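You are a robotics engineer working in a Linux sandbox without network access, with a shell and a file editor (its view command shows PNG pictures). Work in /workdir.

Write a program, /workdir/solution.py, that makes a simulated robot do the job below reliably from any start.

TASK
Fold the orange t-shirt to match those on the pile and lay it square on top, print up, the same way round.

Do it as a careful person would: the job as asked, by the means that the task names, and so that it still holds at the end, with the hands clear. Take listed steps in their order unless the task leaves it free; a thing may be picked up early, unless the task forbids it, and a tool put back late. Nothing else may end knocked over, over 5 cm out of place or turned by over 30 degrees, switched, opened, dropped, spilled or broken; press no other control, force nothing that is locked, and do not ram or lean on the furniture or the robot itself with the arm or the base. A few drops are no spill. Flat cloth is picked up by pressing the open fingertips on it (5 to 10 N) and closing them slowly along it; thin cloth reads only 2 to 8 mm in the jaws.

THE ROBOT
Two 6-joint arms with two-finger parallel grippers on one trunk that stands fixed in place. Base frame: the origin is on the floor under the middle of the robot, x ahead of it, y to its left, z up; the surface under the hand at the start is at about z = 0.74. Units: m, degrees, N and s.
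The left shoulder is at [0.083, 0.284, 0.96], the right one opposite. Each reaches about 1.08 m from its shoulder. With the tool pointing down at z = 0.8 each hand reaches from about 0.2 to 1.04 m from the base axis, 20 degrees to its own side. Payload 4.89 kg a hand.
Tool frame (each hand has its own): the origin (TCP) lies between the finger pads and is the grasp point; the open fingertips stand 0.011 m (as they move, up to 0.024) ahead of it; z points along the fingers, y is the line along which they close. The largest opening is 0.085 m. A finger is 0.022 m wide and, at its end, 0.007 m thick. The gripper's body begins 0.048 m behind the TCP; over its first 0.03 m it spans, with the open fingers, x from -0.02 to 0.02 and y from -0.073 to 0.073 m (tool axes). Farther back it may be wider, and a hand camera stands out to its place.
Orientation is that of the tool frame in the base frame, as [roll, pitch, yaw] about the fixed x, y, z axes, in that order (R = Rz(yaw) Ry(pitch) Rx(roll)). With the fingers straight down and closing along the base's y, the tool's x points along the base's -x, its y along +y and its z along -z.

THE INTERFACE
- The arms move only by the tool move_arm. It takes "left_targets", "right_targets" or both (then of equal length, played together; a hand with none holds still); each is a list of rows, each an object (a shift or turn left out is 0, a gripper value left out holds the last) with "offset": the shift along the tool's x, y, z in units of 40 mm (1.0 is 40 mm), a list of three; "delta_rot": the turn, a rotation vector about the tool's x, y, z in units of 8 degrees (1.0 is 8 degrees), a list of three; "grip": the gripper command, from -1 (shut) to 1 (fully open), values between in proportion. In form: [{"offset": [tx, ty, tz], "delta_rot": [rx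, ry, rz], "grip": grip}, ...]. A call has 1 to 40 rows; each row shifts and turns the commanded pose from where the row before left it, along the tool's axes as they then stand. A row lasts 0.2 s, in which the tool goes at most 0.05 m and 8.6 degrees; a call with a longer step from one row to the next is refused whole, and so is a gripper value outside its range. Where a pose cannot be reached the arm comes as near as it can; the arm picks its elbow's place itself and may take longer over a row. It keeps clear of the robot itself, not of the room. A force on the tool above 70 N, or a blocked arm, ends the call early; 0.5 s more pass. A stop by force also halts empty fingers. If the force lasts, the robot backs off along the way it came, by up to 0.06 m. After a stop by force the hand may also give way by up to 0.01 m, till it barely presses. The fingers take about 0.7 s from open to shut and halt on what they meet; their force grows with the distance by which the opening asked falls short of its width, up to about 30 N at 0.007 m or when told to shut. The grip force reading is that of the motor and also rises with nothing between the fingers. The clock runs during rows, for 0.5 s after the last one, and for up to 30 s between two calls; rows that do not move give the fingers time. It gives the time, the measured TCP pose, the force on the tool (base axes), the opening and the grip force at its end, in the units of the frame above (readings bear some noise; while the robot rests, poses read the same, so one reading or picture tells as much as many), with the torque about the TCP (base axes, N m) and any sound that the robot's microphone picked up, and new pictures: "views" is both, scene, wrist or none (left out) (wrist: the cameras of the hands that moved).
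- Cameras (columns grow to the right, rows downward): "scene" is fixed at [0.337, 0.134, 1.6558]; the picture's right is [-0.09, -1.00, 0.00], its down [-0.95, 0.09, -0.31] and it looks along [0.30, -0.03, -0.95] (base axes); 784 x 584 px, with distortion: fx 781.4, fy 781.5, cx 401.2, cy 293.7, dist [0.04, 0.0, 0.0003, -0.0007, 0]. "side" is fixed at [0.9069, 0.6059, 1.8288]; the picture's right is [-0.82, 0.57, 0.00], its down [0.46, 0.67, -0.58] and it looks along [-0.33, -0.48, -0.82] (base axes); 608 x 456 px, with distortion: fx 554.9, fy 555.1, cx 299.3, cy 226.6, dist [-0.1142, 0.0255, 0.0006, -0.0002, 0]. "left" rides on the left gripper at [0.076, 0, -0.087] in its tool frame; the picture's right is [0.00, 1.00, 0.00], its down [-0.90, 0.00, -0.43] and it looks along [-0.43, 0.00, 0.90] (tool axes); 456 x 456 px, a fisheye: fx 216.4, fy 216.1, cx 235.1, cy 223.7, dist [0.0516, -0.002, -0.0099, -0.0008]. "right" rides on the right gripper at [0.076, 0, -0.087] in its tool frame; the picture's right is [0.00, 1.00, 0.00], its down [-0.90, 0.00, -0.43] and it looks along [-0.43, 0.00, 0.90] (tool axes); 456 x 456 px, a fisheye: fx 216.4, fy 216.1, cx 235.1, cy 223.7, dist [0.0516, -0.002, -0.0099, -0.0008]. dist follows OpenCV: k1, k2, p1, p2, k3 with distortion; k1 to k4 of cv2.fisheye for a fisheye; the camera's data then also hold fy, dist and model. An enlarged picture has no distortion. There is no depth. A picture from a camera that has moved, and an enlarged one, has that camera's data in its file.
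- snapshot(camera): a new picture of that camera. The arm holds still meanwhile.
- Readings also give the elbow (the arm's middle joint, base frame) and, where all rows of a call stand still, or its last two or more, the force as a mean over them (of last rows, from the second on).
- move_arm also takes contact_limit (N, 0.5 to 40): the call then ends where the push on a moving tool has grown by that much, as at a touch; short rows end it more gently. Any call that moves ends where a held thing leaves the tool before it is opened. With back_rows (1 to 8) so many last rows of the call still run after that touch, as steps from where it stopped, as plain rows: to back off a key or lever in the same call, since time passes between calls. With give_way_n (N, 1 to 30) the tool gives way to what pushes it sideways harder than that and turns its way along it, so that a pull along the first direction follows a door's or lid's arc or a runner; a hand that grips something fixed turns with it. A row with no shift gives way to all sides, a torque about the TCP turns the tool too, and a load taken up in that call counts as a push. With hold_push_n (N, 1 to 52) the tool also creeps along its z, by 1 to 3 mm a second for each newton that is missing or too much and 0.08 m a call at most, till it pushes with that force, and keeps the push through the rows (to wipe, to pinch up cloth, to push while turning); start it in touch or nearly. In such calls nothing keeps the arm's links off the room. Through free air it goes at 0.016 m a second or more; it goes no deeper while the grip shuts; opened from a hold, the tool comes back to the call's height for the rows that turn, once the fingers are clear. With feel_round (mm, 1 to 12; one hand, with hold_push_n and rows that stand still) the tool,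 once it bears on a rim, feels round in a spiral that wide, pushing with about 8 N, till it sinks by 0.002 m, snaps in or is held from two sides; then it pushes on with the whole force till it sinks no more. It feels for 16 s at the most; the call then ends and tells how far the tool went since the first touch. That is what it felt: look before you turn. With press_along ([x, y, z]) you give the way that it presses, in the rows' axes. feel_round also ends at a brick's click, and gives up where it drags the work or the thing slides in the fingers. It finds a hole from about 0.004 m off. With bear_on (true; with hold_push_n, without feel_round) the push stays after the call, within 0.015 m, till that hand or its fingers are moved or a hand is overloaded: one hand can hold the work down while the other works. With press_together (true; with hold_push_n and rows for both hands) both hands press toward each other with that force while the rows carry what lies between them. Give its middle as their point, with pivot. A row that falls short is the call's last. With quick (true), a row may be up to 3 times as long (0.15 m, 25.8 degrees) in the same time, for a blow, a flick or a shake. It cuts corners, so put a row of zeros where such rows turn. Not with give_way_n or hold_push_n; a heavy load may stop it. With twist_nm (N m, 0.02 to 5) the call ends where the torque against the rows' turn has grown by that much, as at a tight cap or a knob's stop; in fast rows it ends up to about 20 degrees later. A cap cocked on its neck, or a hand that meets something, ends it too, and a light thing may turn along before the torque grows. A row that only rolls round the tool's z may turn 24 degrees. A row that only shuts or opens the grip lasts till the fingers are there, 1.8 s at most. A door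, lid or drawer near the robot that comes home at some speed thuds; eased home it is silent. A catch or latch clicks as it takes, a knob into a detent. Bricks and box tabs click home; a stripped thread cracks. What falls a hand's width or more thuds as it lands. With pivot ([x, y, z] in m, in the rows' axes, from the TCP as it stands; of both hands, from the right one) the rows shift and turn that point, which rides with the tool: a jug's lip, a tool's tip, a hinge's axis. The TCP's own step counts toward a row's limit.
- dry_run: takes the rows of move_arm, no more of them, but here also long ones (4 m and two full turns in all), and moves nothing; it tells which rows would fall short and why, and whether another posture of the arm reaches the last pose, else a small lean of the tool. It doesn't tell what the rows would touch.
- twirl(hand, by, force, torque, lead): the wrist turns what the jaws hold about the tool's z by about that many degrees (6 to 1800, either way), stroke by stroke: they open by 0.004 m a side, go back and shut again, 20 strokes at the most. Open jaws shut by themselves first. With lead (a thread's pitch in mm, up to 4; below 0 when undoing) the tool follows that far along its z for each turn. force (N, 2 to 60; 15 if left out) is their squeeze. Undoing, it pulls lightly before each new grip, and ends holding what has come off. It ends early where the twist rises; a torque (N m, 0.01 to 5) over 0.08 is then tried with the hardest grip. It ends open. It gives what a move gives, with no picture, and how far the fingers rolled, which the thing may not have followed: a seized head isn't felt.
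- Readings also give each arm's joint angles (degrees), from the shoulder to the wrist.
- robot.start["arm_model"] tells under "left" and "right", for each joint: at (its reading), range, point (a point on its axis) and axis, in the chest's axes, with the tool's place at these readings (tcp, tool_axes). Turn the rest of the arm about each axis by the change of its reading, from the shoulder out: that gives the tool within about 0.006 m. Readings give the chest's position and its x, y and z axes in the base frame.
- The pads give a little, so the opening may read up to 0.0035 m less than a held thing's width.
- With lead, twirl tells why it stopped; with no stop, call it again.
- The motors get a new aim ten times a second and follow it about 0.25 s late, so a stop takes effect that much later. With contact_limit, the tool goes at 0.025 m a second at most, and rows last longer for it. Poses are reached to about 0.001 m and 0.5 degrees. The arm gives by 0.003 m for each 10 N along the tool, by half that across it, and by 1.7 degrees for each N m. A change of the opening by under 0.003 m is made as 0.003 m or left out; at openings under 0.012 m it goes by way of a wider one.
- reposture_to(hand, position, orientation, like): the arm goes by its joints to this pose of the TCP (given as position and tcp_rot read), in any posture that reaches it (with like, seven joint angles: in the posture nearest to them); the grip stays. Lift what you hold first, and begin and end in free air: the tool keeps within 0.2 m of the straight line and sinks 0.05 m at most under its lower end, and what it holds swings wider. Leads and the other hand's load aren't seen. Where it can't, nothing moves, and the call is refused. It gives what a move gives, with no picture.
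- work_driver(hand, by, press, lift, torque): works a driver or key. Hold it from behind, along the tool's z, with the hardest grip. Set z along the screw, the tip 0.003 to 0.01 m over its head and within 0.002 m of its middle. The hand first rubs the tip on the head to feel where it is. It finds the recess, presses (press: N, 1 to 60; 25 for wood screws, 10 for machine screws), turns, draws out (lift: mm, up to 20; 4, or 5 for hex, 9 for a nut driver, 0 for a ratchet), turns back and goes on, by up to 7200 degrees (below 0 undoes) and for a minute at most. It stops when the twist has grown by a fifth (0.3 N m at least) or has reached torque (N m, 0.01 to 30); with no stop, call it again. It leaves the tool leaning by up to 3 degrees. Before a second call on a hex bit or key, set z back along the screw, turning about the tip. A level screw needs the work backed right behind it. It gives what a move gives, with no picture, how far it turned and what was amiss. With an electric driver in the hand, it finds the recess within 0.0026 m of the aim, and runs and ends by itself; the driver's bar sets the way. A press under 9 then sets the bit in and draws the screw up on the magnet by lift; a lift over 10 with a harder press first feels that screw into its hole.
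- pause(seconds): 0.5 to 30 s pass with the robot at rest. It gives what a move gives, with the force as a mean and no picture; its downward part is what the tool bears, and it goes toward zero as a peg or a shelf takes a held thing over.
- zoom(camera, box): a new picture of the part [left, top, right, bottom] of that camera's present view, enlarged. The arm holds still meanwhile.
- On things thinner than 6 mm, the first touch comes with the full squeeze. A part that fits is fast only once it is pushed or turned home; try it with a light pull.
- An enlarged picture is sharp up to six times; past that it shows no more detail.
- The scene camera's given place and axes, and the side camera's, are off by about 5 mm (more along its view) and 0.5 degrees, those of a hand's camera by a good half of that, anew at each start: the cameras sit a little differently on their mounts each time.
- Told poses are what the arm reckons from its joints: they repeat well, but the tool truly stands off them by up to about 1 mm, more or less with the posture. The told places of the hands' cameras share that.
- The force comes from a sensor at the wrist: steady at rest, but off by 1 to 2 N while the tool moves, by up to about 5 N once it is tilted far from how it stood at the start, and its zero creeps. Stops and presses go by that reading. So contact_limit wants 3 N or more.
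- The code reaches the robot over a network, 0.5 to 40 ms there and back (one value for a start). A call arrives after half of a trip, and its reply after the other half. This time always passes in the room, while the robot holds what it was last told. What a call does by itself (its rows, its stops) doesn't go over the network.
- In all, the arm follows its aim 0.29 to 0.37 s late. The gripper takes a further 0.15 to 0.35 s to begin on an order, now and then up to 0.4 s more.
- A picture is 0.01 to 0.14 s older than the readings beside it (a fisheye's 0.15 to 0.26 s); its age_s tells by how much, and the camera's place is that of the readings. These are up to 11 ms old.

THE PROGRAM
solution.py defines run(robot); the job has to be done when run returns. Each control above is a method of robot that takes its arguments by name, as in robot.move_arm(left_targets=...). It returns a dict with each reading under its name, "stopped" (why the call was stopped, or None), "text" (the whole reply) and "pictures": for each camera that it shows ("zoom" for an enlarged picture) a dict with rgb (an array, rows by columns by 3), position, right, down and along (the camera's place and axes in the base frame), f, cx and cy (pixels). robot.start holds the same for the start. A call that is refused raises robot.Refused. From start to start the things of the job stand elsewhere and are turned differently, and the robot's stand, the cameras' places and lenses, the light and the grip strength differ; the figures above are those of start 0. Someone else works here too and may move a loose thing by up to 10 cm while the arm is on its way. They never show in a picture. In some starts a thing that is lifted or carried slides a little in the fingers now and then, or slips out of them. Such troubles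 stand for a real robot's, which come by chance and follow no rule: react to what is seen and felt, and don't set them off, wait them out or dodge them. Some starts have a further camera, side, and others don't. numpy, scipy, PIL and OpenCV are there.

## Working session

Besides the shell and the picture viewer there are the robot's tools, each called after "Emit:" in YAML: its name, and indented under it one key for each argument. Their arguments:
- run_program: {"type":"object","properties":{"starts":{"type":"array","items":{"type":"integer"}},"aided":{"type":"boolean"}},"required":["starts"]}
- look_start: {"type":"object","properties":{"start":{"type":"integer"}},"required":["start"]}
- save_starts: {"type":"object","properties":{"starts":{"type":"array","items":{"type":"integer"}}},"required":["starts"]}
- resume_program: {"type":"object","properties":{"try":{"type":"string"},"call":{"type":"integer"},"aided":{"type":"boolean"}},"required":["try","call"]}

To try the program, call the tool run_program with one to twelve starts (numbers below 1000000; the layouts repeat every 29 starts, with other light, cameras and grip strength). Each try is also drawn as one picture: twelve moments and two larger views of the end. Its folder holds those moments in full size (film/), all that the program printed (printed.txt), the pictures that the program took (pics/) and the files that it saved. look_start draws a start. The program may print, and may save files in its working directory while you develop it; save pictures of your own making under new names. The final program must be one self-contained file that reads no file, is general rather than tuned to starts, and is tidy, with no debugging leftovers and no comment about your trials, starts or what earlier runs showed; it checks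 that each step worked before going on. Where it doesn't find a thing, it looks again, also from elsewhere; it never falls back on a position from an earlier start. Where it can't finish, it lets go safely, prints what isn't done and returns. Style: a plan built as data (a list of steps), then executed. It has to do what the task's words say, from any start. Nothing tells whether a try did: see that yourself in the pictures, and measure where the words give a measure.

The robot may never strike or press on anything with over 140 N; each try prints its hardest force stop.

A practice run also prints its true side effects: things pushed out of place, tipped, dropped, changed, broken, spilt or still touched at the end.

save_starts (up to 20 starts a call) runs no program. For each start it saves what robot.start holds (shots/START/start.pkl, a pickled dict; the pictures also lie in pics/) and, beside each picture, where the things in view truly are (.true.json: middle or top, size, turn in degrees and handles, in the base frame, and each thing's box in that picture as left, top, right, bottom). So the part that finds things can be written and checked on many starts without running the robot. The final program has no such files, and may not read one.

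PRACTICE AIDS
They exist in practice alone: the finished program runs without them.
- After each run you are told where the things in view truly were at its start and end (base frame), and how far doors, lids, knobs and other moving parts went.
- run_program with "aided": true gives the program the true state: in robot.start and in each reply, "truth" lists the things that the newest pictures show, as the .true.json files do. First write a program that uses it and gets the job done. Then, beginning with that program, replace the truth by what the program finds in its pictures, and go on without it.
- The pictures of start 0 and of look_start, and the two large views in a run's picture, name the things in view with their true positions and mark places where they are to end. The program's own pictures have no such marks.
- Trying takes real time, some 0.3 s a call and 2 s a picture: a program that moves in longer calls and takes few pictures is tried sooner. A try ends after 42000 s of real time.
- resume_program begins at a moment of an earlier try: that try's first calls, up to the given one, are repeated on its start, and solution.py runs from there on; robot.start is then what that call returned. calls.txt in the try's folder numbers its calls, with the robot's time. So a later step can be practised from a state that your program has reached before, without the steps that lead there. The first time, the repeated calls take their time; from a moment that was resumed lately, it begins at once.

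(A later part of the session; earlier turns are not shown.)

```bash
cd /workdir; cmp solution.py dev/solution_033.py && echo same; ls runs | tail -15; cat dev/fin.py; cat dev/obl.py; cat dev/m32.py
```

```text
same
032_start121
032_start122
032_start123
033_start124
033_start125
033_start126
033_start127
033_start128
033_start129
033_start130
033_start131
033_start132
033_start133
033_start134
033_start135
"""fin.py ROUND cols size starts..: last wrist picture in the true pile frame (collar up), 1 cm ticks"""
import sys,glob,json,re,cv2,numpy as np,pickle
sys.path.insert(0,'/workdir/dev'); from h1 import *
def truepile(n):
    T=json.load(open(glob.glob(f'/workdir/shots/{int(n)%29}/pics/*scene.true.json')[0]))
    T=[t for f in glob.glob(f'/workdir/shots/{int(n)%29}/pics/*.true.json') for t in (lambda x:x if isinstance(x,list) else x['things'])(json.load(open(f))) if t['name'].startswith('folded')]
    return max(T,key=lambda t:(t.get('middle') or t.get('centre'))[2])
if __name__=='__main__':
  R,cols,S=sys.argv[1],int(sys.argv[2]),int(sys.argv[3]); ims=[]
  for n in sys.argv[4:] or sorted([d.split('start')[1] for d in glob.glob(f'/workdir/runs/{R}_start*')],key=int):
    d=f'/workdir/runs/{R}_start{n}'; t=truepile(n); c=np.array((t.get('middle') or t.get('centre'))[:2]); fr=Frame(c,t['yaw']-90)
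    p=load(sorted(glob.glob(d+'/pics/*_left.png')+glob.glob(d+'/pics/*_right.png'))[-1]); H=.17
    g=(np.arange(S)+.5)/S*2*H-H; V,U=np.meshgrid(g,g,indexing='ij'); right=direction_of(fr.angle+90)
    xy=c+U[...,None]*right+V[...,None]*fr.along; col,row,_=project(p,np.dstack([xy,np.full((S,S),.812)]))
    im=cv2.remap(np.ascontiguousarray(p['rgb'][...,::-1]),col.astype('f4'),row.astype('f4'),cv2.INTER_CUBIC); px=lambda u,v:(int((u+H)/2/H*S),int((v+H)/2/H*S))
    cv2.rectangle(im,px(-.1075,-.122),px(.1075,.122),(0,255,0),1); cv2.rectangle(im,px(-.1325,-.147),px(.1325,.147),(255,255,0),1)
    m=re.findall(r'tee (\[\[.*\]\]) (\[.*?\]) (\S+)',open(d+'/log.txt').read() if glob.glob(d+'/log.txt') else '')
    if m:
        for k,q in enumerate(eval(m[-1][0])+[eval(m[-1][1])]): w=np.array(q[:2])-c; cv2.circle(im,px(w@right,w@fr.along),3,[(255,0,0),(255,0,0),(0,0,0),(0,0,0),(255,0,255)][k],-1)
    cv2.putText(im,f'{n} '+(m[-1][2] if m else ''),(2,14),0,.5,(0,255,255),1); ims.append(im)
  ims+=[ims[0]*0]*(-len(ims)%cols); cv2.imwrite('/workdir/view/a.jpg',np.vstack([np.hstack(ims[i:i+cols]) for i in range(0,len(ims),cols)]),[1,88])
"""obl.py ROUND cols size [starts]: the last but one wrist picture, undistorted round the pile"""
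import sys; sys.path.insert(0,'/workdir/dev')
from fin import *
R,cols,S=sys.argv[1],int(sys.argv[2]),int(sys.argv[3]); ims=[]
for n in sys.argv[4:] or sorted([d.split('start')[1] for d in glob.glob(f'/workdir/runs/{R}_start*')],key=int):
    d=f'/workdir/runs/{R}_start{n}'; t=truepile(n); c=np.array((t.get('middle') or t.get('centre'))[:2]); fr=Frame(c,t['yaw']-90)
    p=load(sorted(glob.glob(d+'/pics/*_left.png')+glob.glob(d+'/pics/*_right.png'))[-2]); H=.17
    g=(np.arange(S)+.5)/S*2*H-H; V,U=np.meshgrid(g,g,indexing='ij'); right=direction_of(fr.angle+90)
    xy=c+U[...,None]*right+V[...,None]*fr.along; col,row,_=project(p,np.dstack([xy,np.full((S,S),.812)]))
    im=cv2.remap(np.ascontiguousarray(p['rgb'][...,::-1]),col.astype('f4'),row.astype('f4'),cv2.INTER_CUBIC)
    cv2.putText(im,f'{n}',(2,14),0,.5,(0,255,255),1); ims.append(im)
ims+=[ims[0]*0]*(-len(ims)%cols); cv2.imwrite('/workdir/view/a.jpg',np.vstack([np.hstack(ims[i:i+cols]) for i in range(0,len(ims),cols)]),[1,88])
import sys; sys.path.insert(0,'/workdir/dev')
from fin import *
R=sys.argv[1]; ims=[]; rows=[]
for n in sorted([d.split('start')[1] for d in glob.glob(f'/workdir/runs/{R}_start*')],key=int):
    d=f'/workdir/runs/{R}_start{n}'; t=truepile(n); c=np.array(t['centre'][:2]); free,ph=('right','left') if c[1]>0 else ('left','right'); pile=Pile(Frame(c,t['yaw']-90),.215,.244,.8)
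    F=sorted(glob.glob(d+f'/pics/*_{free}.png')); P=sorted(glob.glob(d+f'/pics/*_{ph}.png'))
    def patch(f,z):
        pl=Map(load(f),np.array([.7,0]),.45,z); return Patch(pl,~pl.cover(pile.corners(.012),.8))
    k=max(i for i,f in enumerate(F) if i>1 and patch(f,.744).area>.15)-1
    cl=patch(F[k],.744); a=0 if pile.frame.along[0]<0 else 180; g0=Frame(cl.middle-.22*direction_of(a),a)
    body=cl.fit(g0,np.hstack([COLLAR_EDGE,SIDE_EDGE,HEM_EDGE]),.08,30); neck=cl.fit(body,COLLAR_EDGE,.02,8).origin; sh=Frame(neck,heading(body.at(0,HEM[1])-neck))
    b=patch(F[-1],.752); r,l=np.median([b.sides(sh,v) for v in np.linspace(.06,.19,5)],axis=0); mid=(r+l)/2
    dv=b.ends(sh,mid+.08)[1]-b.ends(sh,mid-.08)[1]; nk=sh.coords(b.fit(sh,COLLAR_EDGE[:,abs(COLLAR_EDGE[0])<.08],.02,8).origin)[0]
    S=np.array([b.sides(sh,v) for v in (.06,.1,.14,.18,.21)])
    # final, relative to the pile as the program measured it
    i=[j for j,f in enumerate(P) if f>F[-1].replace(free,'zzz')][0]
    g,top=place_print([load(P[i-1]),load(P[i-2])],pile.frame,.8) if len(P)-i==2 else (None,None)
    fr=pile.frame
    p=load(P[i+1])
    if g is None:
        g,top=place_print([load(P[i-1]),load(P[i-2])],Frame(np.array(load(P[i-1])['position'][:2]),fr.angle),.8)
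    mp=measure_pile(load(P[i-1]),g,top); fr=mp.frame
    tp=Patch(Map(p,fr.origin,.3,.817)); gear,z=place_print([p,load(P[i])],fr,.82); gu,gv=fr.coords(gear.origin)
    T=np.array([tp.sides(fr,v) for v in (-.09,-.06,-.02,.03,.09)])
    sk=(gear.angle-fr.angle)*np.sign(fr.along[0])
    f=lambda x:' '.join('%3.0f'%(1e3*y) for y in np.ravel(x))
    print(n,'dv',f(dv),'neck',f(nk-mid),'mid',f(S.mean(1)-mid),'w',f(S[:,1]-S[:,0]),'| pile w,l',f([mp.width,mp.length]),'err u,v,a',f(pile.frame.coords(fr.origin)),'%2.0f'%(fr.angle-pile.frame.angle),'| gear',f([gu,gv]),'skew %2.0f'%sk,'mid',f(T.mean(1)),'w',f(T[:,1]-T[:,0]))
    H=.17; Sz=420; gg=(np.arange(Sz)+.5)/Sz*2*H-H; V,U=np.meshgrid(gg,gg,indexing='ij'); xy=sh.at(mid-U,V+.12); q=load(F[-1]); col,row,_=project(q,np.dstack([xy,np.full((Sz,Sz),.752)]))
    im=cv2.remap(np.ascontiguousarray(q['rgb'][...,::-1]),col.astype('f4'),row.astype('f4'),cv2.INTER_CUBIC); px=lambda u,v:(int((u+H)/2/H*Sz),int((v+H)/2/H*Sz))
    cv2.rectangle(im,px(-.1075,-.122),px(.1075,.122),(0,255,0),1); cv2.putText(im,n,(2,14),0,.5,(0,255,255),1); ims.append(im)
cols=4; ims+=[ims[0]*0]*(-len(ims)%cols); cv2.imwrite('/workdir/view/a.jpg',np.vstack([np.hstack(ims[i:i+cols]) for i in range(0,len(ims),cols)]),[1,85])
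```

```bash
cd /workdir; wc -l src/*.py; cat src/c_job.py
```

```text
  366 src/a_motion.py
  285 src/b_sight.py
   15 src/bad.py
  668 src/c_job.py
   17 src/emuflat.py
   82 src/exp.py
   10 src/mess.py
   98 src/z_dev.py
 1541 total


# ---------------------------------------------------------------- the job

TOLERANCE = 0.025       # of the folded shirt's size and edges
MAX_BULGE = 0.015       # of what sticks out of it
MAX_SKEW = 9
PILE_GUESS = TABLE_Z + 0.06
SETTLING = 0.005        # the folded shirt grows by this much each way as it is turned over
MAX_LAYS, MAX_PULLS = 2, 3


class Job:
    """What is known of the table, the pile and the shirt."""

    def __init__(self, robot):
        self.robot = robot
        self.arms = Arms(robot)
        self.pile_hand, self.free_hand = HANDS
        self.table = None       # its least and greatest (x, y)
        self.pile = None
        self.home = None        # where the pile lay before the hands pushed it
        self.work = None        # the frame in which the shirt is to be spread
        self.folding = None     # the frame in which it is to be folded
        self.seen = None        # the shirt's patch at the last look
        self.shirt = None       # the frame in which it lies
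        self.span = self.grips = None   # how the folded shirt is held
        self.corners = None     # for each hand, a corner of the hem and the way in from it
        self.to_tip = None      # the way from the shirt's middle to the tip to hang it from next, if known
        self.surveys = self.lays = self.pulls = 0

    def picture(self, hand):
        return self.robot.snapshot(camera=hand)["pictures"][hand]

    def look(self, hand, xy, height, park=True):
        """A picture from one hand's camera; the other hand goes out of the way unless it holds the shirt."""
        other = {OTHER[hand]: parked(OTHER[hand])} if park else {}
        self.arms.move({hand: viewing(hand, xy, height), **other, "pace": 2}, {hand: Goal()})
        return self.picture(hand)

    def cloth(self, picture, xy, z=TABLE_Z + 0.004):
        """The loose shirt in a picture."""
        plane = Map(picture, xy, 0.45, z)
        self.seen = Patch(plane, ~plane.cover(self.pile.corners(0.012), self.pile.top))
        return self.seen

    def see(self, xy, height=0.52, z=TABLE_Z + 0.004):
        return self.cloth(self.look(self.free_hand, xy, height), xy, z)

    def see_folds(self):
        """The part-folded shirt. If its neck has been drawn aside, its frame turns to follow."""
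        cloth = self.see(self.shirt.at(0, 0.23), z=TABLE_Z + 0.007)
        neck = cloth.fit(self.shirt, COLLAR_EDGE)
        if cloth.misfit(neck, COLLAR_EDGE) > 0.012:
            raise Setback("the collar isn't where it was")
        if np.linalg.norm(neck.origin - self.shirt.origin) > 0.02:
            self.shirt = Frame(neck.origin, heading(self.shirt.at(0, HEM[1]) - neck.origin))
        return cloth

    def see_print(self, near, z):
        """The gear on top of the pile, its height, and a picture from right above it."""
        places = near.origin - [0, SIDE[self.pile_hand] * 0.16], near.origin
        pictures = [self.look(self.pile_hand, xy, 0.42) for xy in places][::-1]
        return *place_print(pictures, near, z), pictures[0]

    def see_pile(self, near, z):
        gear, top, picture = self.see_print(near, z)
        if self.pile and top > self.pile.top + 0.012:
            raise Setback("the shirt lies on the pile", "take it off the pile")
        self.pile = measure_pile(picture, gear, top)

    def on_table(self, xy, margin):
        return np.all((xy > self.table[0] + margin) & (xy < self.table[1] - margin), axis=-1)

    def tip_bite(self, hand, measure):
        """A pinch of the tip at which a measure of the shirt's points is greatest, of those the hand can get at."""
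        points = self.seen.points
        free = self.on_table(points, 0.01) & (self.pile.distance(points) > 0.04)
        free &= np.linalg.norm(points - arm_base(hand)[:2], axis=1) < 1.05
        if not free.any():
            raise Setback(f"the {hand} hand can't get at the shirt")
        tip, inward = self.seen.tip(np.where(free, measure, -np.inf))
        return Bite(tip + 0.014 * inward, tuple(closing_yaw(inward) + turn for turn in (0, 30, -30, 60, -60)))


def held(frame, span, v, z, grips, floor=TABLE_Z):
    """A leg with the fingertips of both hands level, `span` apart across a frame."""
    return {hand: holding(hand, frame.at(SIDE[hand] * span / 2, v), z, grips[hand], floor) for hand in HANDS}


def fold_over(arms, grips, ends, land):
    """Carry a pinched edge over its crease in an arc and lay it down, `land` above the table."""
    starts = {hand: arms.tip(hand)[:2] for hand in grips}
    legs = []
    for part in np.linspace(0, 1, 9)[1:]:
        way = (1 - np.cos(np.pi * part)) / 2
        rise = 0.19 * np.sin(np.pi * part) + 0.235 * (1 - abs(2 * way - 1))
        legs.append({})
        for hand, start in starts.items():
            run = ends[hand] - start
            z = TABLE_Z + part * land + rise * np.linalg.norm(run)
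            legs[-1][hand] = holding(hand, start + way * run, z, grips[hand])
    arms.move(*legs)
    arms.check_grip(grips)
    let_go(arms, grips, {hand: unit(ends[hand] - start) for hand, start in starts.items()})


# ---- finding things

def choose_frame(job, widths, bites, pile_later):
    """The frame that has the shirt on the table, clear of the pile and best within reach.

    `widths` gives its half width at some v, and `bites` the (u, v) that the left hand has to get at.
    Its collar points the other way than those on the pile, as it is turned over at the end.
    """
    u, v = np.array([(u, v) for v, half in widths for u in np.linspace(-half, half, 5)]).T
    bites = np.array(bites)
    necks = np.dstack(np.meshgrid(np.arange(0.25, 1, 0.01), np.arange(-0.45, 0.45, 0.01))).reshape(-1, 1, 2)
    straight = 0 if job.pile.frame.along[0] < 0 else 180
    best, least = None, np.inf
    for turn in range(-20, 21, 5):
        frame = Frame(np.zeros(2), straight + turn)
        points = necks + frame.at(u, v)
        off_table = np.maximum(job.table[0] - points, points - job.table[1]).max(axis=(1, 2))
        cost = 40 * np.maximum(off_table + 0.025, 0) + 10 * np.maximum(off_table + 0.08, 0) ** 2
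        cost += 20 * np.maximum(0.08 - job.pile.distance(points).min(axis=1), 0) + 0.002 * abs(turn)
        cost += 20 * np.maximum(0.19 - pile_later.distance(necks[:, 0] + frame.at(0, 0.12)), 0)
        for hand in HANDS:
            places = necks + frame.at(SIDE[hand] * bites[:, 0], bites[:, 1])
            reach = np.linalg.norm(places - arm_base(hand)[:2], axis=2)
            cost += np.sum(12 * (reach - np.clip(reach, 0.42, 0.86)) ** 2 + 0.5 * (reach - 0.65) ** 2, axis=1)
        if cost.min() < least:
            best, least = Frame(necks[cost.argmin(), 0], frame.angle), cost.min()
    return best


def choose_frames(job):
    """Choose where to spread the shirt and where to fold it."""
    way, distance = push_needed(job)
    ends = [(0.08, 0), (0.08, HEM[1])]
    job.work = choose_frame(job, ((0, 0.1), (0.12, 0.27), (0.27, 0.27), (0.42, 0.27), HEM[::-1]),
                            [*ends, (0, 0.16)], job.pile)
    across = (-0.25, 0.13) if job.work.along[0] > 0 else (-0.16, 0.45)
    job.folding = choose_frame(job, ((0, 0.1), (0.08, 0.22), (0.2, 0.23), (0.25, 0.18), HEM[::-1]),
                               [*ends, across], job.pile.moved(distance * way))


def overview(job):
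    """A picture of the table from each hand, from another place each time."""
    x, y = ((0.55, 0.35), (0.65, 0.25), (0.5, 0.48))[job.surveys % 3]
    job.surveys += 1
    job.arms.move({hand: Goal(np.array([x, SIDE[hand] * y, 1.3]), pointing_down(0), FULL_OPENING)
                   for hand in HANDS}, {"left": Goal()})
    return {hand: job.picture(hand) for hand in HANDS}


def survey(job):
    """Find the pile, the table and the loose shirt, and choose where to work."""
    pictures = overview(job)
    gear = spot_print(pictures.values(), PILE_GUESS)
    job.pile_hand, job.free_hand = HANDS if gear.origin[1] > 0 else HANDS[::-1]
    job.pile = None
    job.see_pile(gear, PILE_GUESS)
    cloth = job.cloth(pictures[job.free_hand], np.array([0.65, 0]))
    job.table = find_table(pictures.values(), (gear.origin + cloth.middle) / 2)
    job.table[1, 0] = min(job.table[1, 0], job.table[0, 0] + 0.75)
    choose_frames(job)
    return "take a tip"


def take_off_pile(job):
    """Feel for the top of the pile, pinch the shirt that lies there and put it on the table."""
    arms, hand, pile = job.arms, job.pile_hand, job.pile
    choose_frames(job)
    bite = Bite(pile.frame.at(0, 0.06), (closing_yaw(pile.frame.along), 0), 0.04, floor=pile.top + 0.06)
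    arms.move({hand: bite_goal(hand, replace(bite, floor=pile.top + 0.17)), OTHER[hand]: parked(OTHER[hand])},
              {hand: bite_goal(hand, bite)})
    if not arms.move({hand: bite_goal(hand, replace(bite, floor=pile.top - 0.01))}, contact_limit=4):
        raise Setback("the pile isn't where it was")
    position, rotation, _ = arms.aim[hand]
    pinch(arms, {hand: replace(bite, floor=position[2] - lowest_part(rotation, bite.opening))})
    arms.move({hand: arms.raised(hand, 0.42)})
    arms.check_grip([hand])
    put_down(job)


def find_shirt(job):
    """Look for the pile and the shirt anew."""
    job.to_tip = None
    with suppress(Setback):
        job.see_pile(job.pile.frame, job.pile.top)
    choose_frames(job)
    pictures = overview(job)
    for hand in (job.free_hand, job.pile_hand):
        with suppress(Setback):
            if job.cloth(pictures[hand], np.array([0.65, 0.2 * SIDE[hand]])).area > 0.02:
                return
    raise Setback("it isn't to be seen on the table", "take it off the pile")


# ---- spreading the shirt

def take_tip(job):
    """Pinch a known tip, else the one that sticks out farthest, unless the hem lies open already."""
    hand = job.free_hand
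    cloth = job.see(job.seen.middle, 0.45)
    job.corners = hem_corners(cloth, job.folding)
    if job.corners and job.pulls < MAX_PULLS and job.to_tip is None:
        return "pull it straight"
    offsets = cloth.points - cloth.middle
    preferred = (0, 0.2 * SIDE[hand]) if job.to_tip is None else 3 * job.to_tip
    pinch(job.arms, {hand: job.tip_bite(hand, np.linalg.norm(offsets, axis=1) + offsets @ preferred)})
    job.lays = job.pulls = 0
    job.to_tip = None
    return None


def take_opposite_tip(job):
    """Hang the shirt from the held tip, trail it onto the table and pinch its far end."""
    arms, hand = job.arms, job.free_hand
    down = pointing_down(closing_yaw(job.work.across) - 55)

    def over(u, height):
        return {hand: holding(hand, job.work.at(SIDE[hand] * u, 0.16), TABLE_Z + height, down)}

    arms.move({hand: arms.raised(hand, 0.2)}, over(-0.25, 0.62))
    arms.move(over(-0.19, 0.56), over(0.1, 0.47), over(0.37, 0.24))
    arms.check_grip([hand])
    middle = job.work.at(-SIDE[hand] * 0.08, 0.16)
    cloth = job.cloth(job.look(job.pile_hand, middle, 0.36, park=False), middle)
    distances = np.linalg.norm(cloth.points - arms.tip(hand)[:2], axis=1)
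    pinch(arms, {job.pile_hand: job.tip_bite(job.pile_hand, distances)})


def lay_out(job):
    """Stretch the shirt between the held tips and draw it down onto the table."""
    arms, work = job.arms, job.work
    yaw = closing_yaw(work.across)
    grips = {job.pile_hand: pointing_down(yaw), job.free_hand: pointing_down(yaw - 90)}
    high = TABLE_Z + 0.39
    start = next((v for v in np.arange(0.45, 0.3, -0.01) if all(held(work, 0.54, v, high, grips).values())), 0.3)
    arms.move({hand: arms.raised(hand, 0.12) for hand in HANDS},
              held(work, np.clip(arms.span(), 0.22, 0.47), start, high, grips))
    apart = np.append((DIAGONAL + 0.01 - arms.span()) / 2 * work.across, 0)
    arms.move({hand: arms.shifted(hand, SIDE[hand] * apart) for hand in HANDS}, contact_limit=3)
    arms.check_grip(HANDS)
    path = ((start - 0.1, 0.305, 0.008), (0.1, 0.07, 0.008), (0.07, 0.016, 0.02))
    arms.move(*[held(work, arms.span() - slack, v, TABLE_Z + height, grips) for v, height, slack in path])
    arms.check_grip(HANDS)
    let_go(arms, HANDS)
    job.lays += 1


def see_hem(job):
    """See that the hem lies open. If the shirt lies doubled instead, take its loose tip and the crease's far end.

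    The loose tip has hung lowest, so it is a cuff or a corner of the hem: the one to start anew from.
    """
    cloth = job.see(job.work.at(0, 0.24))
    job.corners = hem_corners(cloth, job.folding)
    if job.corners:
        job.to_tip = None
        return None
    if job.lays >= MAX_LAYS:
        raise Setback("the shirt hasn't come open", "take a tip")
    u, v = job.work.coords(cloth.points)
    hand = "left" if u[v.argmax()] > 0 else "right"
    outward = SIDE[hand] * u
    pinch(job.arms, {hand: job.tip_bite(hand, v + 0.3 * outward),
                     OTHER[hand]: job.tip_bite(OTHER[hand], -outward - 0.5 * v)})
    job.to_tip = unit(SIDE[hand] * job.work.across - 0.6 * job.work.along)
    return "lay it out"


def take_hem(job):
    """Pinch the hem's corners. Gives the span to hold them at."""
    hem = job.corners["left"][0] - job.corners["right"][0]
    yaws = closing_yaw(hem, heading(hem) - 90), closing_yaw(hem[::-1] * (1, -1))
    pinch(job.arms, {hand: Bite(corner + 0.018 * inward, yaws) for hand, (corner, inward) in job.corners.items()})
    return min(np.linalg.norm(hem), 2 * HEM[0]) - 0.03


def pull_straight(job):
    """Lift the shirt by the hem's corners, so that its creases fall out, and draw it down flat."""
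    job.pulls += 1
    arms, span = job.arms, take_hem(job)
    grips = dict.fromkeys(HANDS, pointing_down(closing_yaw(job.folding.across)))
    legs = [held(job.folding, span, v, TABLE_Z + height, grips)
            for v, height in ((-0.056, 0.48), (0.034, 0.43), (0.424, 0.07), (0.454, 0.014))]
    arms.move(legs[0])
    arms.move(*legs[1:])
    arms.check_grip(HANDS)
    let_go(arms, HANDS)


def check_flat(job):
    """See that the shirt lies flat with its print down, and find the line from its neck to its hem.

    To be turned over, it is spread anew from a tip on its other side.
    """
    cloth = job.see(job.folding.at(0, 0.23))
    if cloth.print_area > 0.002:
        job.to_tip = unit([-0.3, SIDE[job.pile_hand]])
        raise Setback("its print is up", "take a tip")
    edges = [COLLAR_EDGE, one_side(SIDE_EDGE, 1), one_side(SIDE_EDGE, -1), HEM_EDGE]
    body = cloth.fit(job.folding, np.hstack(edges))
    neck = cloth.fit(body, COLLAR_EDGE, 0.02, 8).origin
    job.shirt = Frame(neck, heading(body.at(0, HEM[1]) - neck))
    flat = max(cloth.misfit(body, edge) for edge in edges) < 0.015
    tucked_under = max(cloth.misfit(job.shirt, one_side(SHOULDER_EDGE, side)) for side in (1, -1)) > 0.0075
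    job.corners = hem_corners(cloth, job.folding)
    if (tucked_under or not flat) and job.corners and job.pulls < MAX_PULLS:
        return "pull it straight"
    if not flat:
< truncated lines 324-353 >
...[0] < 0:
        return pinch(arms, {side: cuff_bite(job, side), other: corner})
    waiting = holding(side, shirt.at(SIDE[side] * 0.2, 0.4), TABLE_Z + 0.42, pointing_down(corner.yaws[0]))
    arms.move({side: waiting, other: parked(other), "pace": 2})
    away = unit(SIDE[side] * shirt.across + 0.25 * shirt.along)
    grip = leaned(pinch(arms, {other: cuff_bite(job, side)})[other], 33, away)
    arms.move({other: holding(other, arms.tip(other)[:2], TABLE_Z + 0.012, grip)})
    return {other: grip, **pinch(arms, {side: corner})}


def fold_side(job, side, land):
    """Lay one side over towards the middle, along the line where the pile's shirts have their side."""
    cloth = job.see_folds()
    shirt, out, half = job.shirt, SIDE[side], job.pile.width / 2
    grips = take_side(job, side, cloth.ends(shirt, out * 0.14)[1])
    top, bottom = shirt.at(out * (half + 0.007), 0.14), shirt.at(out * half, 0.45)
    normal = direction_of(heading(bottom - top) + 90)
    starts = {hand: job.arms.tip(hand)[:2] for hand in HANDS}
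    ends = {hand: start + 2 * ((top - start) @ normal) * normal for hand, start in starts.items()}
    fold_over(job.arms, grips, ends, land)


def fold_first_side(job):
    fold_side(job, job.pile_hand, 0.015)


def fold_second_side(job):
    fold_side(job, job.free_hand, 0.02)


def even_sides(job):
    """Fold in what still stands out at the sides, until the shirt is as wide as the pile."""
    half = job.pile.width / 2
    vs = np.array([0.435, 0.38, 0.32, 0.26, 0.2, 0.15, 0.1, 0.065])
    for last in (False, False, True):
        cloth = job.see_folds()
        shirt = job.shirt
        right, left = np.array([cloth.sides(shirt, v) for v in vs]).T
        excess = {"left": left - half, "right": -right - half}
        side = max(HANDS, key=lambda side: excess[side].max())
        if excess[side].max() < TOLERANCE:
            return
        if not last:
            v = vs[excess[side].argmax()]
            bite = Bite(edge_point(job, side, v, 0.011), (closing_yaw(shirt.across),))
            end = shirt.at(SIDE[side] * (2 * half - 0.008) - shirt.coords(bite.point)[0], v)
            fold_over(job.arms, pinch_alone(job.arms, side, bite), {side: end}, 0.016)
    raise Setback("the sides aren't folded in evenly")


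def fold_hem(job):
    """Lay the hem over onto the shoulders.

    The jaws shut along the shirt if they can, else across it; that takes up more cloth, so they stop shorter.
    """
    cloth = job.see_folds()
    shirt = job.shirt
    collar = np.mean([cloth.ends(shirt, u)[0] for u in (-0.06, -0.05, 0.05, 0.06)])
    chest = np.mean([cloth.sides(shirt, collar + v) for v in (0.06, 0.1, 0.14)])
    right, left = cloth.sides(shirt, collar + 0.44)
    middle = (left + right) / 2
    hem = {hand: cloth.ends(shirt, middle + SIDE[hand] * 0.06)[1] for hand in HANDS}
    half, short = (left - right) / 2 - 0.024, 0.04
    bites = {hand: Bite(shirt.at(middle + SIDE[hand] * half, hem[hand] - 0.015),
                        (closing_yaw(shirt.along, -90 * SIDE[hand]),), 0.04, 0.002, max_lean=21) for hand in HANDS}
    if not all(bite_goal(hand, bite) for hand, bite in bites.items()):
        half, short = max(half, 0.077), 0.086
        bites = {hand: Bite(shirt.at(middle + SIDE[hand] * half, hem[hand] - 0.015),
                            (closing_yaw(shirt.across),), 0.036, 0.002) for hand in HANDS}
    ends = {hand: shirt.at(chest + SIDE[hand] * half, collar + short) for hand in HANDS}
    fold_over(job.arms, pinch(job.arms, bites), ends, 0.026)


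# ---- laying it on the pile

def laying(pile, span, grips):
    """The legs that draw the hanging shirt down onto the pile, collar first; None if they are out of reach."""
    length = pile.length + SETTLING
    end = length - 0.035
    for over in (0.033, 0.015, 0):
        path = ((-over, length + 0.025), (0.035, end - 0.03), (0.11, end - 0.095), (end - 0.05, 0.07), (end, 0.032))
        legs = [held(pile.frame, span, x - length / 2, pile.top + z, grips, pile.top + 0.01) for x, z in path]
        if all(goal for leg in legs for goal in leg.values()):
            tips = [goal.position + goal.rotation.apply([0, 0, fingertip(0)]) for goal in legs[-1].values()]
            if max(tip[2] for tip in tips) < pile.top + 0.045:
                return legs
    return None


def within_reach(pile):
    grips = {hand: pointing_down(closing_yaw(pile.frame.along, -90 * SIDE[hand])) for hand in HANDS}
    return laying(pile, pile.width - 0.04, grips) is not None


def pushing(job, pile, way, distance):
    """The legs in which two fingertips push the pile at its foot, along an axis; None if that can't be done.

    The wrist stays well inside the table's ends, as there may be walls.
    """
    hand = job.pile_hand
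    depth = np.abs(pile.frame.coords(pile.frame.origin + way)) @ (pile.width, pile.length)
    foot = pile.frame.origin - (depth / 2 + 0.007) * way
    yaw = heading(way) if abs(heading(way)) < 125 else heading(-way)
    path = ((-0.035, 0.13, 1), (-0.035, 0.005, 1), (distance, 0.005, int(distance / 0.012) + 4),
            (distance - 0.04, 0.005, 1), (distance - 0.04, 0.13, 1))
    for lean in (30, 20, 10, 0):
        rotation = leaned(pointing_down(yaw), lean, way)
        legs = [{hand: touching(foot + ahead * way, TABLE_Z + height, rotation, 0.06), "rows": rows}
                for ahead, height, rows in path]
        wrist = legs[0][hand].position - rotation.apply([0, 0, 0.3])
        if (job.table[0, 1] + 0.07 < wrist[1] < job.table[1, 1] - 0.07
                and all(in_reach(hand, leg[hand].position, rotation) for leg in legs)):
            return legs
    return None


def axes(pile):
    return [direction_of(pile.frame.angle + turn) for turn in (0, 90, 180, 270)]


def push_pile(job, way, distance):
    """Push the pile along one of its axes, and see by the print on top where it has gone."""
    pile = job.pile
    legs = pushing(job, pile, way, distance)
    if legs is None:
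        raise Setback("the pile can't be pushed from here")
    before, top, _ = job.see_print(pile.frame, pile.top)
    job.arms.move(legs[0])
    job.arms.move(*legs[1:])
    job.pile = pile.moved(distance * way)
    after = job.see_print(job.pile.frame, top)[0]
    middle = after.at(*before.coords(pile.frame.origin))
    job.pile = replace(pile, frame=Frame(middle, pile.frame.angle + after.angle - before.angle))


def push_needed(job, keep_off=()):
    """The shortest push, as its way and length, after which both hands reach across the pile."""
    pile = job.pile
    if within_reach(pile):
        return pile.frame.along, 0
    for distance in np.arange(0.03, 0.32, 0.01):
        for way in axes(pile):
            there = pile.moved(distance * way)
            if (job.on_table(there.frame.origin, 0.08) and all(there.distance(xy) > 0.14 for xy in keep_off)
                    and within_reach(pile.moved((distance - 0.01) * way))
                    and pushing(job, pile, way, distance) and pushing(job, there, -way, distance)):
                return way, distance
    raise Setback("the pile is out of reach")


def draw_pile_near(job):
    """See where the pile lies now. If one hand can't reach across it, push it nearer for the time being."""
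    job.see_pile(job.pile.frame, job.pile.top)
    way, distance = push_needed(job, [job.shirt.at(0, 0.12)])
    if distance > 0:
        if job.home is None:
            job.home = job.pile.frame.origin
        push_pile(job, way, distance)
        if not within_reach(job.pile):
            raise Setback("the pile hasn't come near enough")


def take_bundle(job):
    """See that the folded shirt has the pile's size, and pinch the two corners of its folded end."""
    shirt = job.shirt
    cloth = job.see(shirt.at(0, 0.12), 0.4, TABLE_Z + 0.012)
    right, left = np.median([cloth.sides(shirt, v) for v in np.linspace(0.06, 0.19, 5)], axis=0)
    collar, fold = np.median([cloth.ends(shirt, u) for u in np.linspace(-0.06, 0.06, 7)], axis=0)
    width, length = left - right + SETTLING, fold - collar + SETTLING
    if max(abs(width - job.pile.width), abs(length - job.pile.length)) > TOLERANCE:
        raise Setback("the folded shirt hasn't the pile's size")
    job.shirt = shirt = Frame(shirt.at((left + right) / 2, collar), shirt.angle)
    job.span = np.clip(width - 0.053, 0.14, job.pile.width - 0.04)
    end = np.mean([cloth.ends(shirt, side * job.span / 2)[1] for side in (1, -1)])
    bites = {}
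    for hand in HANDS:
        point = shirt.at(SIDE[hand] * job.span / 2, end - 0.015)
        choices = closing_yaw(shirt.along, -90 * SIDE[hand]), heading(point - arm_base(hand)[:2])
        bites[hand] = Bite(point, choices, 0.04, 0.005)
    job.grips = pinch(job.arms, bites)


def stack(job):
    """Lift the folded shirt, carry it to the pile and draw it down on top, print up."""
    arms, shirt, pile, span = job.arms, job.shirt, job.pile, job.span
    turn = Rotation.from_euler("z", pile.frame.angle - shirt.angle - 180, degrees=True)
    legs = laying(pile, span, {hand: turn * grip for hand, grip in job.grips.items()})
    if legs is None:
        raise Setback("the pile is out of reach")
    lift = ((0.15, 0.85), (0.02, 0.99), (0.02, pile.top + pile.length + 0.04))
    arms.move(*[held(shirt, span, v, z, job.grips) for v, z in lift])
    arms.move(legs[0], {"left": Goal()})
    arms.check_grip(HANDS)
    arms.move(*legs[1:3])
    arms.move(*legs[3:])
    let_go(arms, HANDS, dict.fromkeys(HANDS, pile.frame.along))


def pat_down(job):
    """Press the shirt down lightly where its sleeves lie inside."""
    hand, pile = job.pile_hand, job.pile
    aside = {job.free_hand: parked(job.free_hand)}
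    for v in (-0.04, -0.013, 0.013, 0.04):
        spot = Bite(pile.frame.at(0, v), (closing_yaw(pile.frame.across), 0), 0.06, floor=pile.top)
        above = {hand: bite_goal(hand, replace(spot, thickness=0.06))}
        job.arms.move({**above, **aside})
        job.arms.move({hand: bite_goal(hand, replace(spot, thickness=0.008))}, contact_limit=5)
        job.arms.move(above)
        aside = {}


def check_stack(job):
    """See that the shirt lies flat and square on the pile, with its print up and nothing sticking out."""
    pile = job.pile
    gear, top, picture = job.see_print(pile.frame, pile.top + 0.02)
    if top < pile.top + 0.01:
        raise Setback("the shirt doesn't lie on the pile", "find the shirt")
    over_edge, sticking_out = measure_stack(picture, pile)
    if top > pile.top + 0.055 or sticking_out > MAX_BULGE:
        raise Setback("the shirt isn't folded neatly")
    u, v = pile.frame.coords(gear.origin)
    if (max(over_edge, abs(u)) > TOLERANCE - 0.002 or abs(v + pile.length / 2 - GEAR_V) > 0.03
            or abs(gear.angle - pile.frame.angle) > MAX_SKEW):
        raise Setback("the shirt doesn't lie square on the pile")
    print(f"The shirt reaches at most {100 * max(over_edge, 0):.1f} cm over the pile's edges, its print lies "
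          f"{100 * abs(u):.1f} cm off the middle, and nothing sticks out by more than {100 * sticking_out:.1f} cm.")


def return_pile(job):
    """Push the pile back to its place, if it was moved, and take the hands away."""
    def way_home():
        return np.zeros(2) if job.home is None else job.home - job.pile.frame.origin

    if np.linalg.norm(way_home()) < 0.02:
        job.arms.park()
        return None
    way = max(axes(job.pile), key=lambda way: way_home() @ way)
    push_pile(job, way, way_home() @ way)
    if np.linalg.norm(way_home()) >= 0.02:
        raise Setback("the pile isn't back in its place")
    return "check the pile"


class Step(NamedTuple):
    """`act` may give the name of the step to do next; `resume` names the one to go on from when it fails.

    With `again`, the step itself gets a second go after a pinch that caught nothing.
    The job is given up when a step has failed `tries` times.
    """

    name: str
    act: Callable
    resume: str = "find the shirt"
    again: bool = False
    tries: int = 5


PLAN = [
    Step("survey the table", survey, "survey the table"),
    Step("take it off the pile", take_off_pile),
    Step("find the shirt", find_shirt),
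    Step("take a tip", take_tip),
    Step("take the opposite tip", take_opposite_tip),
    Step("lay it out", lay_out),
    Step("see that the hem lies open", see_hem, tries=8),
    Step("pull it straight", pull_straight),
    Step("see that it lies flat", check_flat, tries=8),
    Step("fold one side in", fold_first_side, again=True),
    Step("fold the other side in", fold_second_side, again=True),
    Step("even the sides", even_sides, again=True),
    Step("fold the hem up", fold_hem, again=True),
    Step("have the pile within reach", draw_pile_near, "have the pile within reach"),
    Step("take the folded shirt", take_bundle, again=True),
    Step("lay it on the pile", stack),
    Step("pat it down", pat_down, "check the pile"),
    Step("check the pile", check_stack, "take it off the pile", tries=3),
    Step("leave the pile in its place", return_pile, "leave the pile in its place"),
]


def put_down(job):
    """Lay down whatever is held, on the free part of the table, and take the hands away."""
    arms = job.arms
    holders = [hand for hand in HANDS if 0.0004 <= arms.opening(hand) < 0.02]
    tips = {hand: arms.tip(hand) for hand in holders}
    with suppress(Setback):
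        if any(tip[2] > TABLE_Z + 0.06 for tip in tips.values()):
            if len(holders) == 1:
                arms.park([OTHER[holders[0]]])
            middle = np.mean(list(tips.values()), axis=0)
            legs = [{hand: arms.raised(hand, max(0, TABLE_Z + 0.5 - tip[2])) for hand, tip in tips.items()}]
            for v, height in ((0.3, 0.5), (0.15, 0.03)):
                legs.append({hand: holding(hand, job.work.at(0, v) + (tip - middle)[:2], TABLE_Z + height,
                                           pointing_down(0)) for hand, tip in tips.items()})
            arms.move(*legs)
    with suppress(Setback):
        if holders:
            let_go(arms, holders)
    with suppress(Setback):
        arms.park()


def run(robot):
    job = Job(robot)
    names = [step.name for step in PLAN]
    failures = Counter()
    index = 0
    while index < len(PLAN):
        step = PLAN[index]
        try:
            following = step.act(job)
            index = names.index(following) if following else index + 1
        except Setback as setback:
            print(f"Couldn't {step.name}: {setback}.")
            put_down(job)
            failures[step.name] += 1
            if failures[step.name] >= step.tries:
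                with suppress(Setback):
                    return_pile(job)
                put_down(job)
                print("Not done: " + ", ".join(names[index:]) + ".")
                return
            if not (step.again and isinstance(setback, Miss) and failures[step.name] % 2):
                index = names.index(setback.resume or step.resume)
    print("The shirt is folded and lies on the pile.")
```

```bash
cd /workdir; python3 dev/fin.py 033 4 420 && cp view/a.jpg view/fin033.jpg; python3 dev/obl.py 033 4 420 && cp view/a.jpg view/obl033.jpg; python3 dev/m32.py 033; cp view/a.jpg view/m033.jpg; ls runs/033_start132 runs/033_start132/film; cat runs/033_start132/log.txt | tail -20
```

```text
124 dv  -2 neck  11 mid   4   1  -1  -1  -0 w 198 202 206 210 210 | pile w,l 214 238 err u,v,a   0   2  0 | gear  10 -24 skew -0 mid   6  11   9   8   7 w 208 218 219 211 210
125 dv -16 neck -12 mid  -2  -2   0   5  10 w 220 218 212 211 211 | pile w,l 215 241 err u,v,a   4   4  0 | gear  -7  -1 skew  8 mid   0  -2  -0   5  14 w 207 222 222 211 208
126 dv  -7 neck  -5 mid  -1   2   0   0   0 w 210 212 212 216 220 | pile w,l 216 240 err u,v,a  -2   4 -0 | gear -10 -12 skew  2 mid  -5  -5  -2  -2  -3 w 223 229 230 219 215
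127 dv  -2 neck  -0 mid  -1   0   1   1   3 w 188 190 194 198 204 | pile w,l 212 236 err u,v,a   2   4 -1 | gear  11 -10 skew -3 mid   7   4   3   3   7 w 194 200 202 202 194
128 dv   1 neck  15 mid  -0  -0   0   1   1 w 205 205 206 204 205 | pile w,l 212 238 err u,v,a   2   6  0 | gear   7   5 skew -0 mid   8   6   7   6   6 w 205 210 211 205 200
129 dv   2 neck  14 mid  -1  -0   2   2   2 w 188 190 190 194 194 | pile w,l 212 237 err u,v,a  -4  -1 -0 | gear   3   3 skew  0 mid  -6  -2  -1   0   1 w 191 201 199 193 189
130 dv -11 neck  12 mid   2  -0  -2  -1   0 w 206 212 210 206 212 | pile w,l 212 237 err u,v,a   3  -2  0 | gear  16 -21 skew -1 mid   7   7   7   6   4 w 220 225 218 208 208
131 dv   1 neck   2 mid   1   0   0  -1  -0 w 202 204 204 208 210 | pile w,l 214 238 err u,v,a   4   1 -1 | gear  11   3 skew -4 mid   4   4   1   4   5 w 199 209 212 203 205
132 dv  -9 neck  15 mid  -0  -1   0   0  -0 w 200 200 202 204 206 | pile w,l 214 239 err u,v,a   1   2  0 | gear   3   4 skew  8 mid  -0   5   3   3   4 w 177 225 238 217 197
133 dv  -0 neck   5 mid  -0  -1   2   3   2 w 208 208 212 216 214 | pile w,l 213 237 err u,v,a  -2  -0 -0 | gear   8 -14 skew -2 mid   5   4   4   5   4 w 209 215 211 208 206
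134 dv   1 neck  -1 mid   0  -0  -1  -1   0 w 200 200 198 200 206 | pile w,l 210 234 err u,v,a   1   2  0 | gear  -3  -8 skew  4 mid -10 -11  -6  -3   1 w 201 210 209 200 203
135 dv   7 neck  -6 mid   0   1   0   3   4 w 214 217 209 205 209 | pile w,l 211 236 err u,v,a  -4  -0  1 | gear   7 -17 skew  0 mid  -1  -1  -1  -0   3 w 217 224 218 208 206
runs/033_start132:
calls.txt
film
film.png
pics
printed.txt
solution.py

runs/033_start132/film:
00_0s.png
01_14s.png
02_35s.png
03_48s.png
04_69s.png
05_82s.png
06_99s.png
07_115s.png
08_140s.png
09_156s.png
10_185s.png
11_196s.pngcat: runs/033_start132/log.txt: No such file or directory
```

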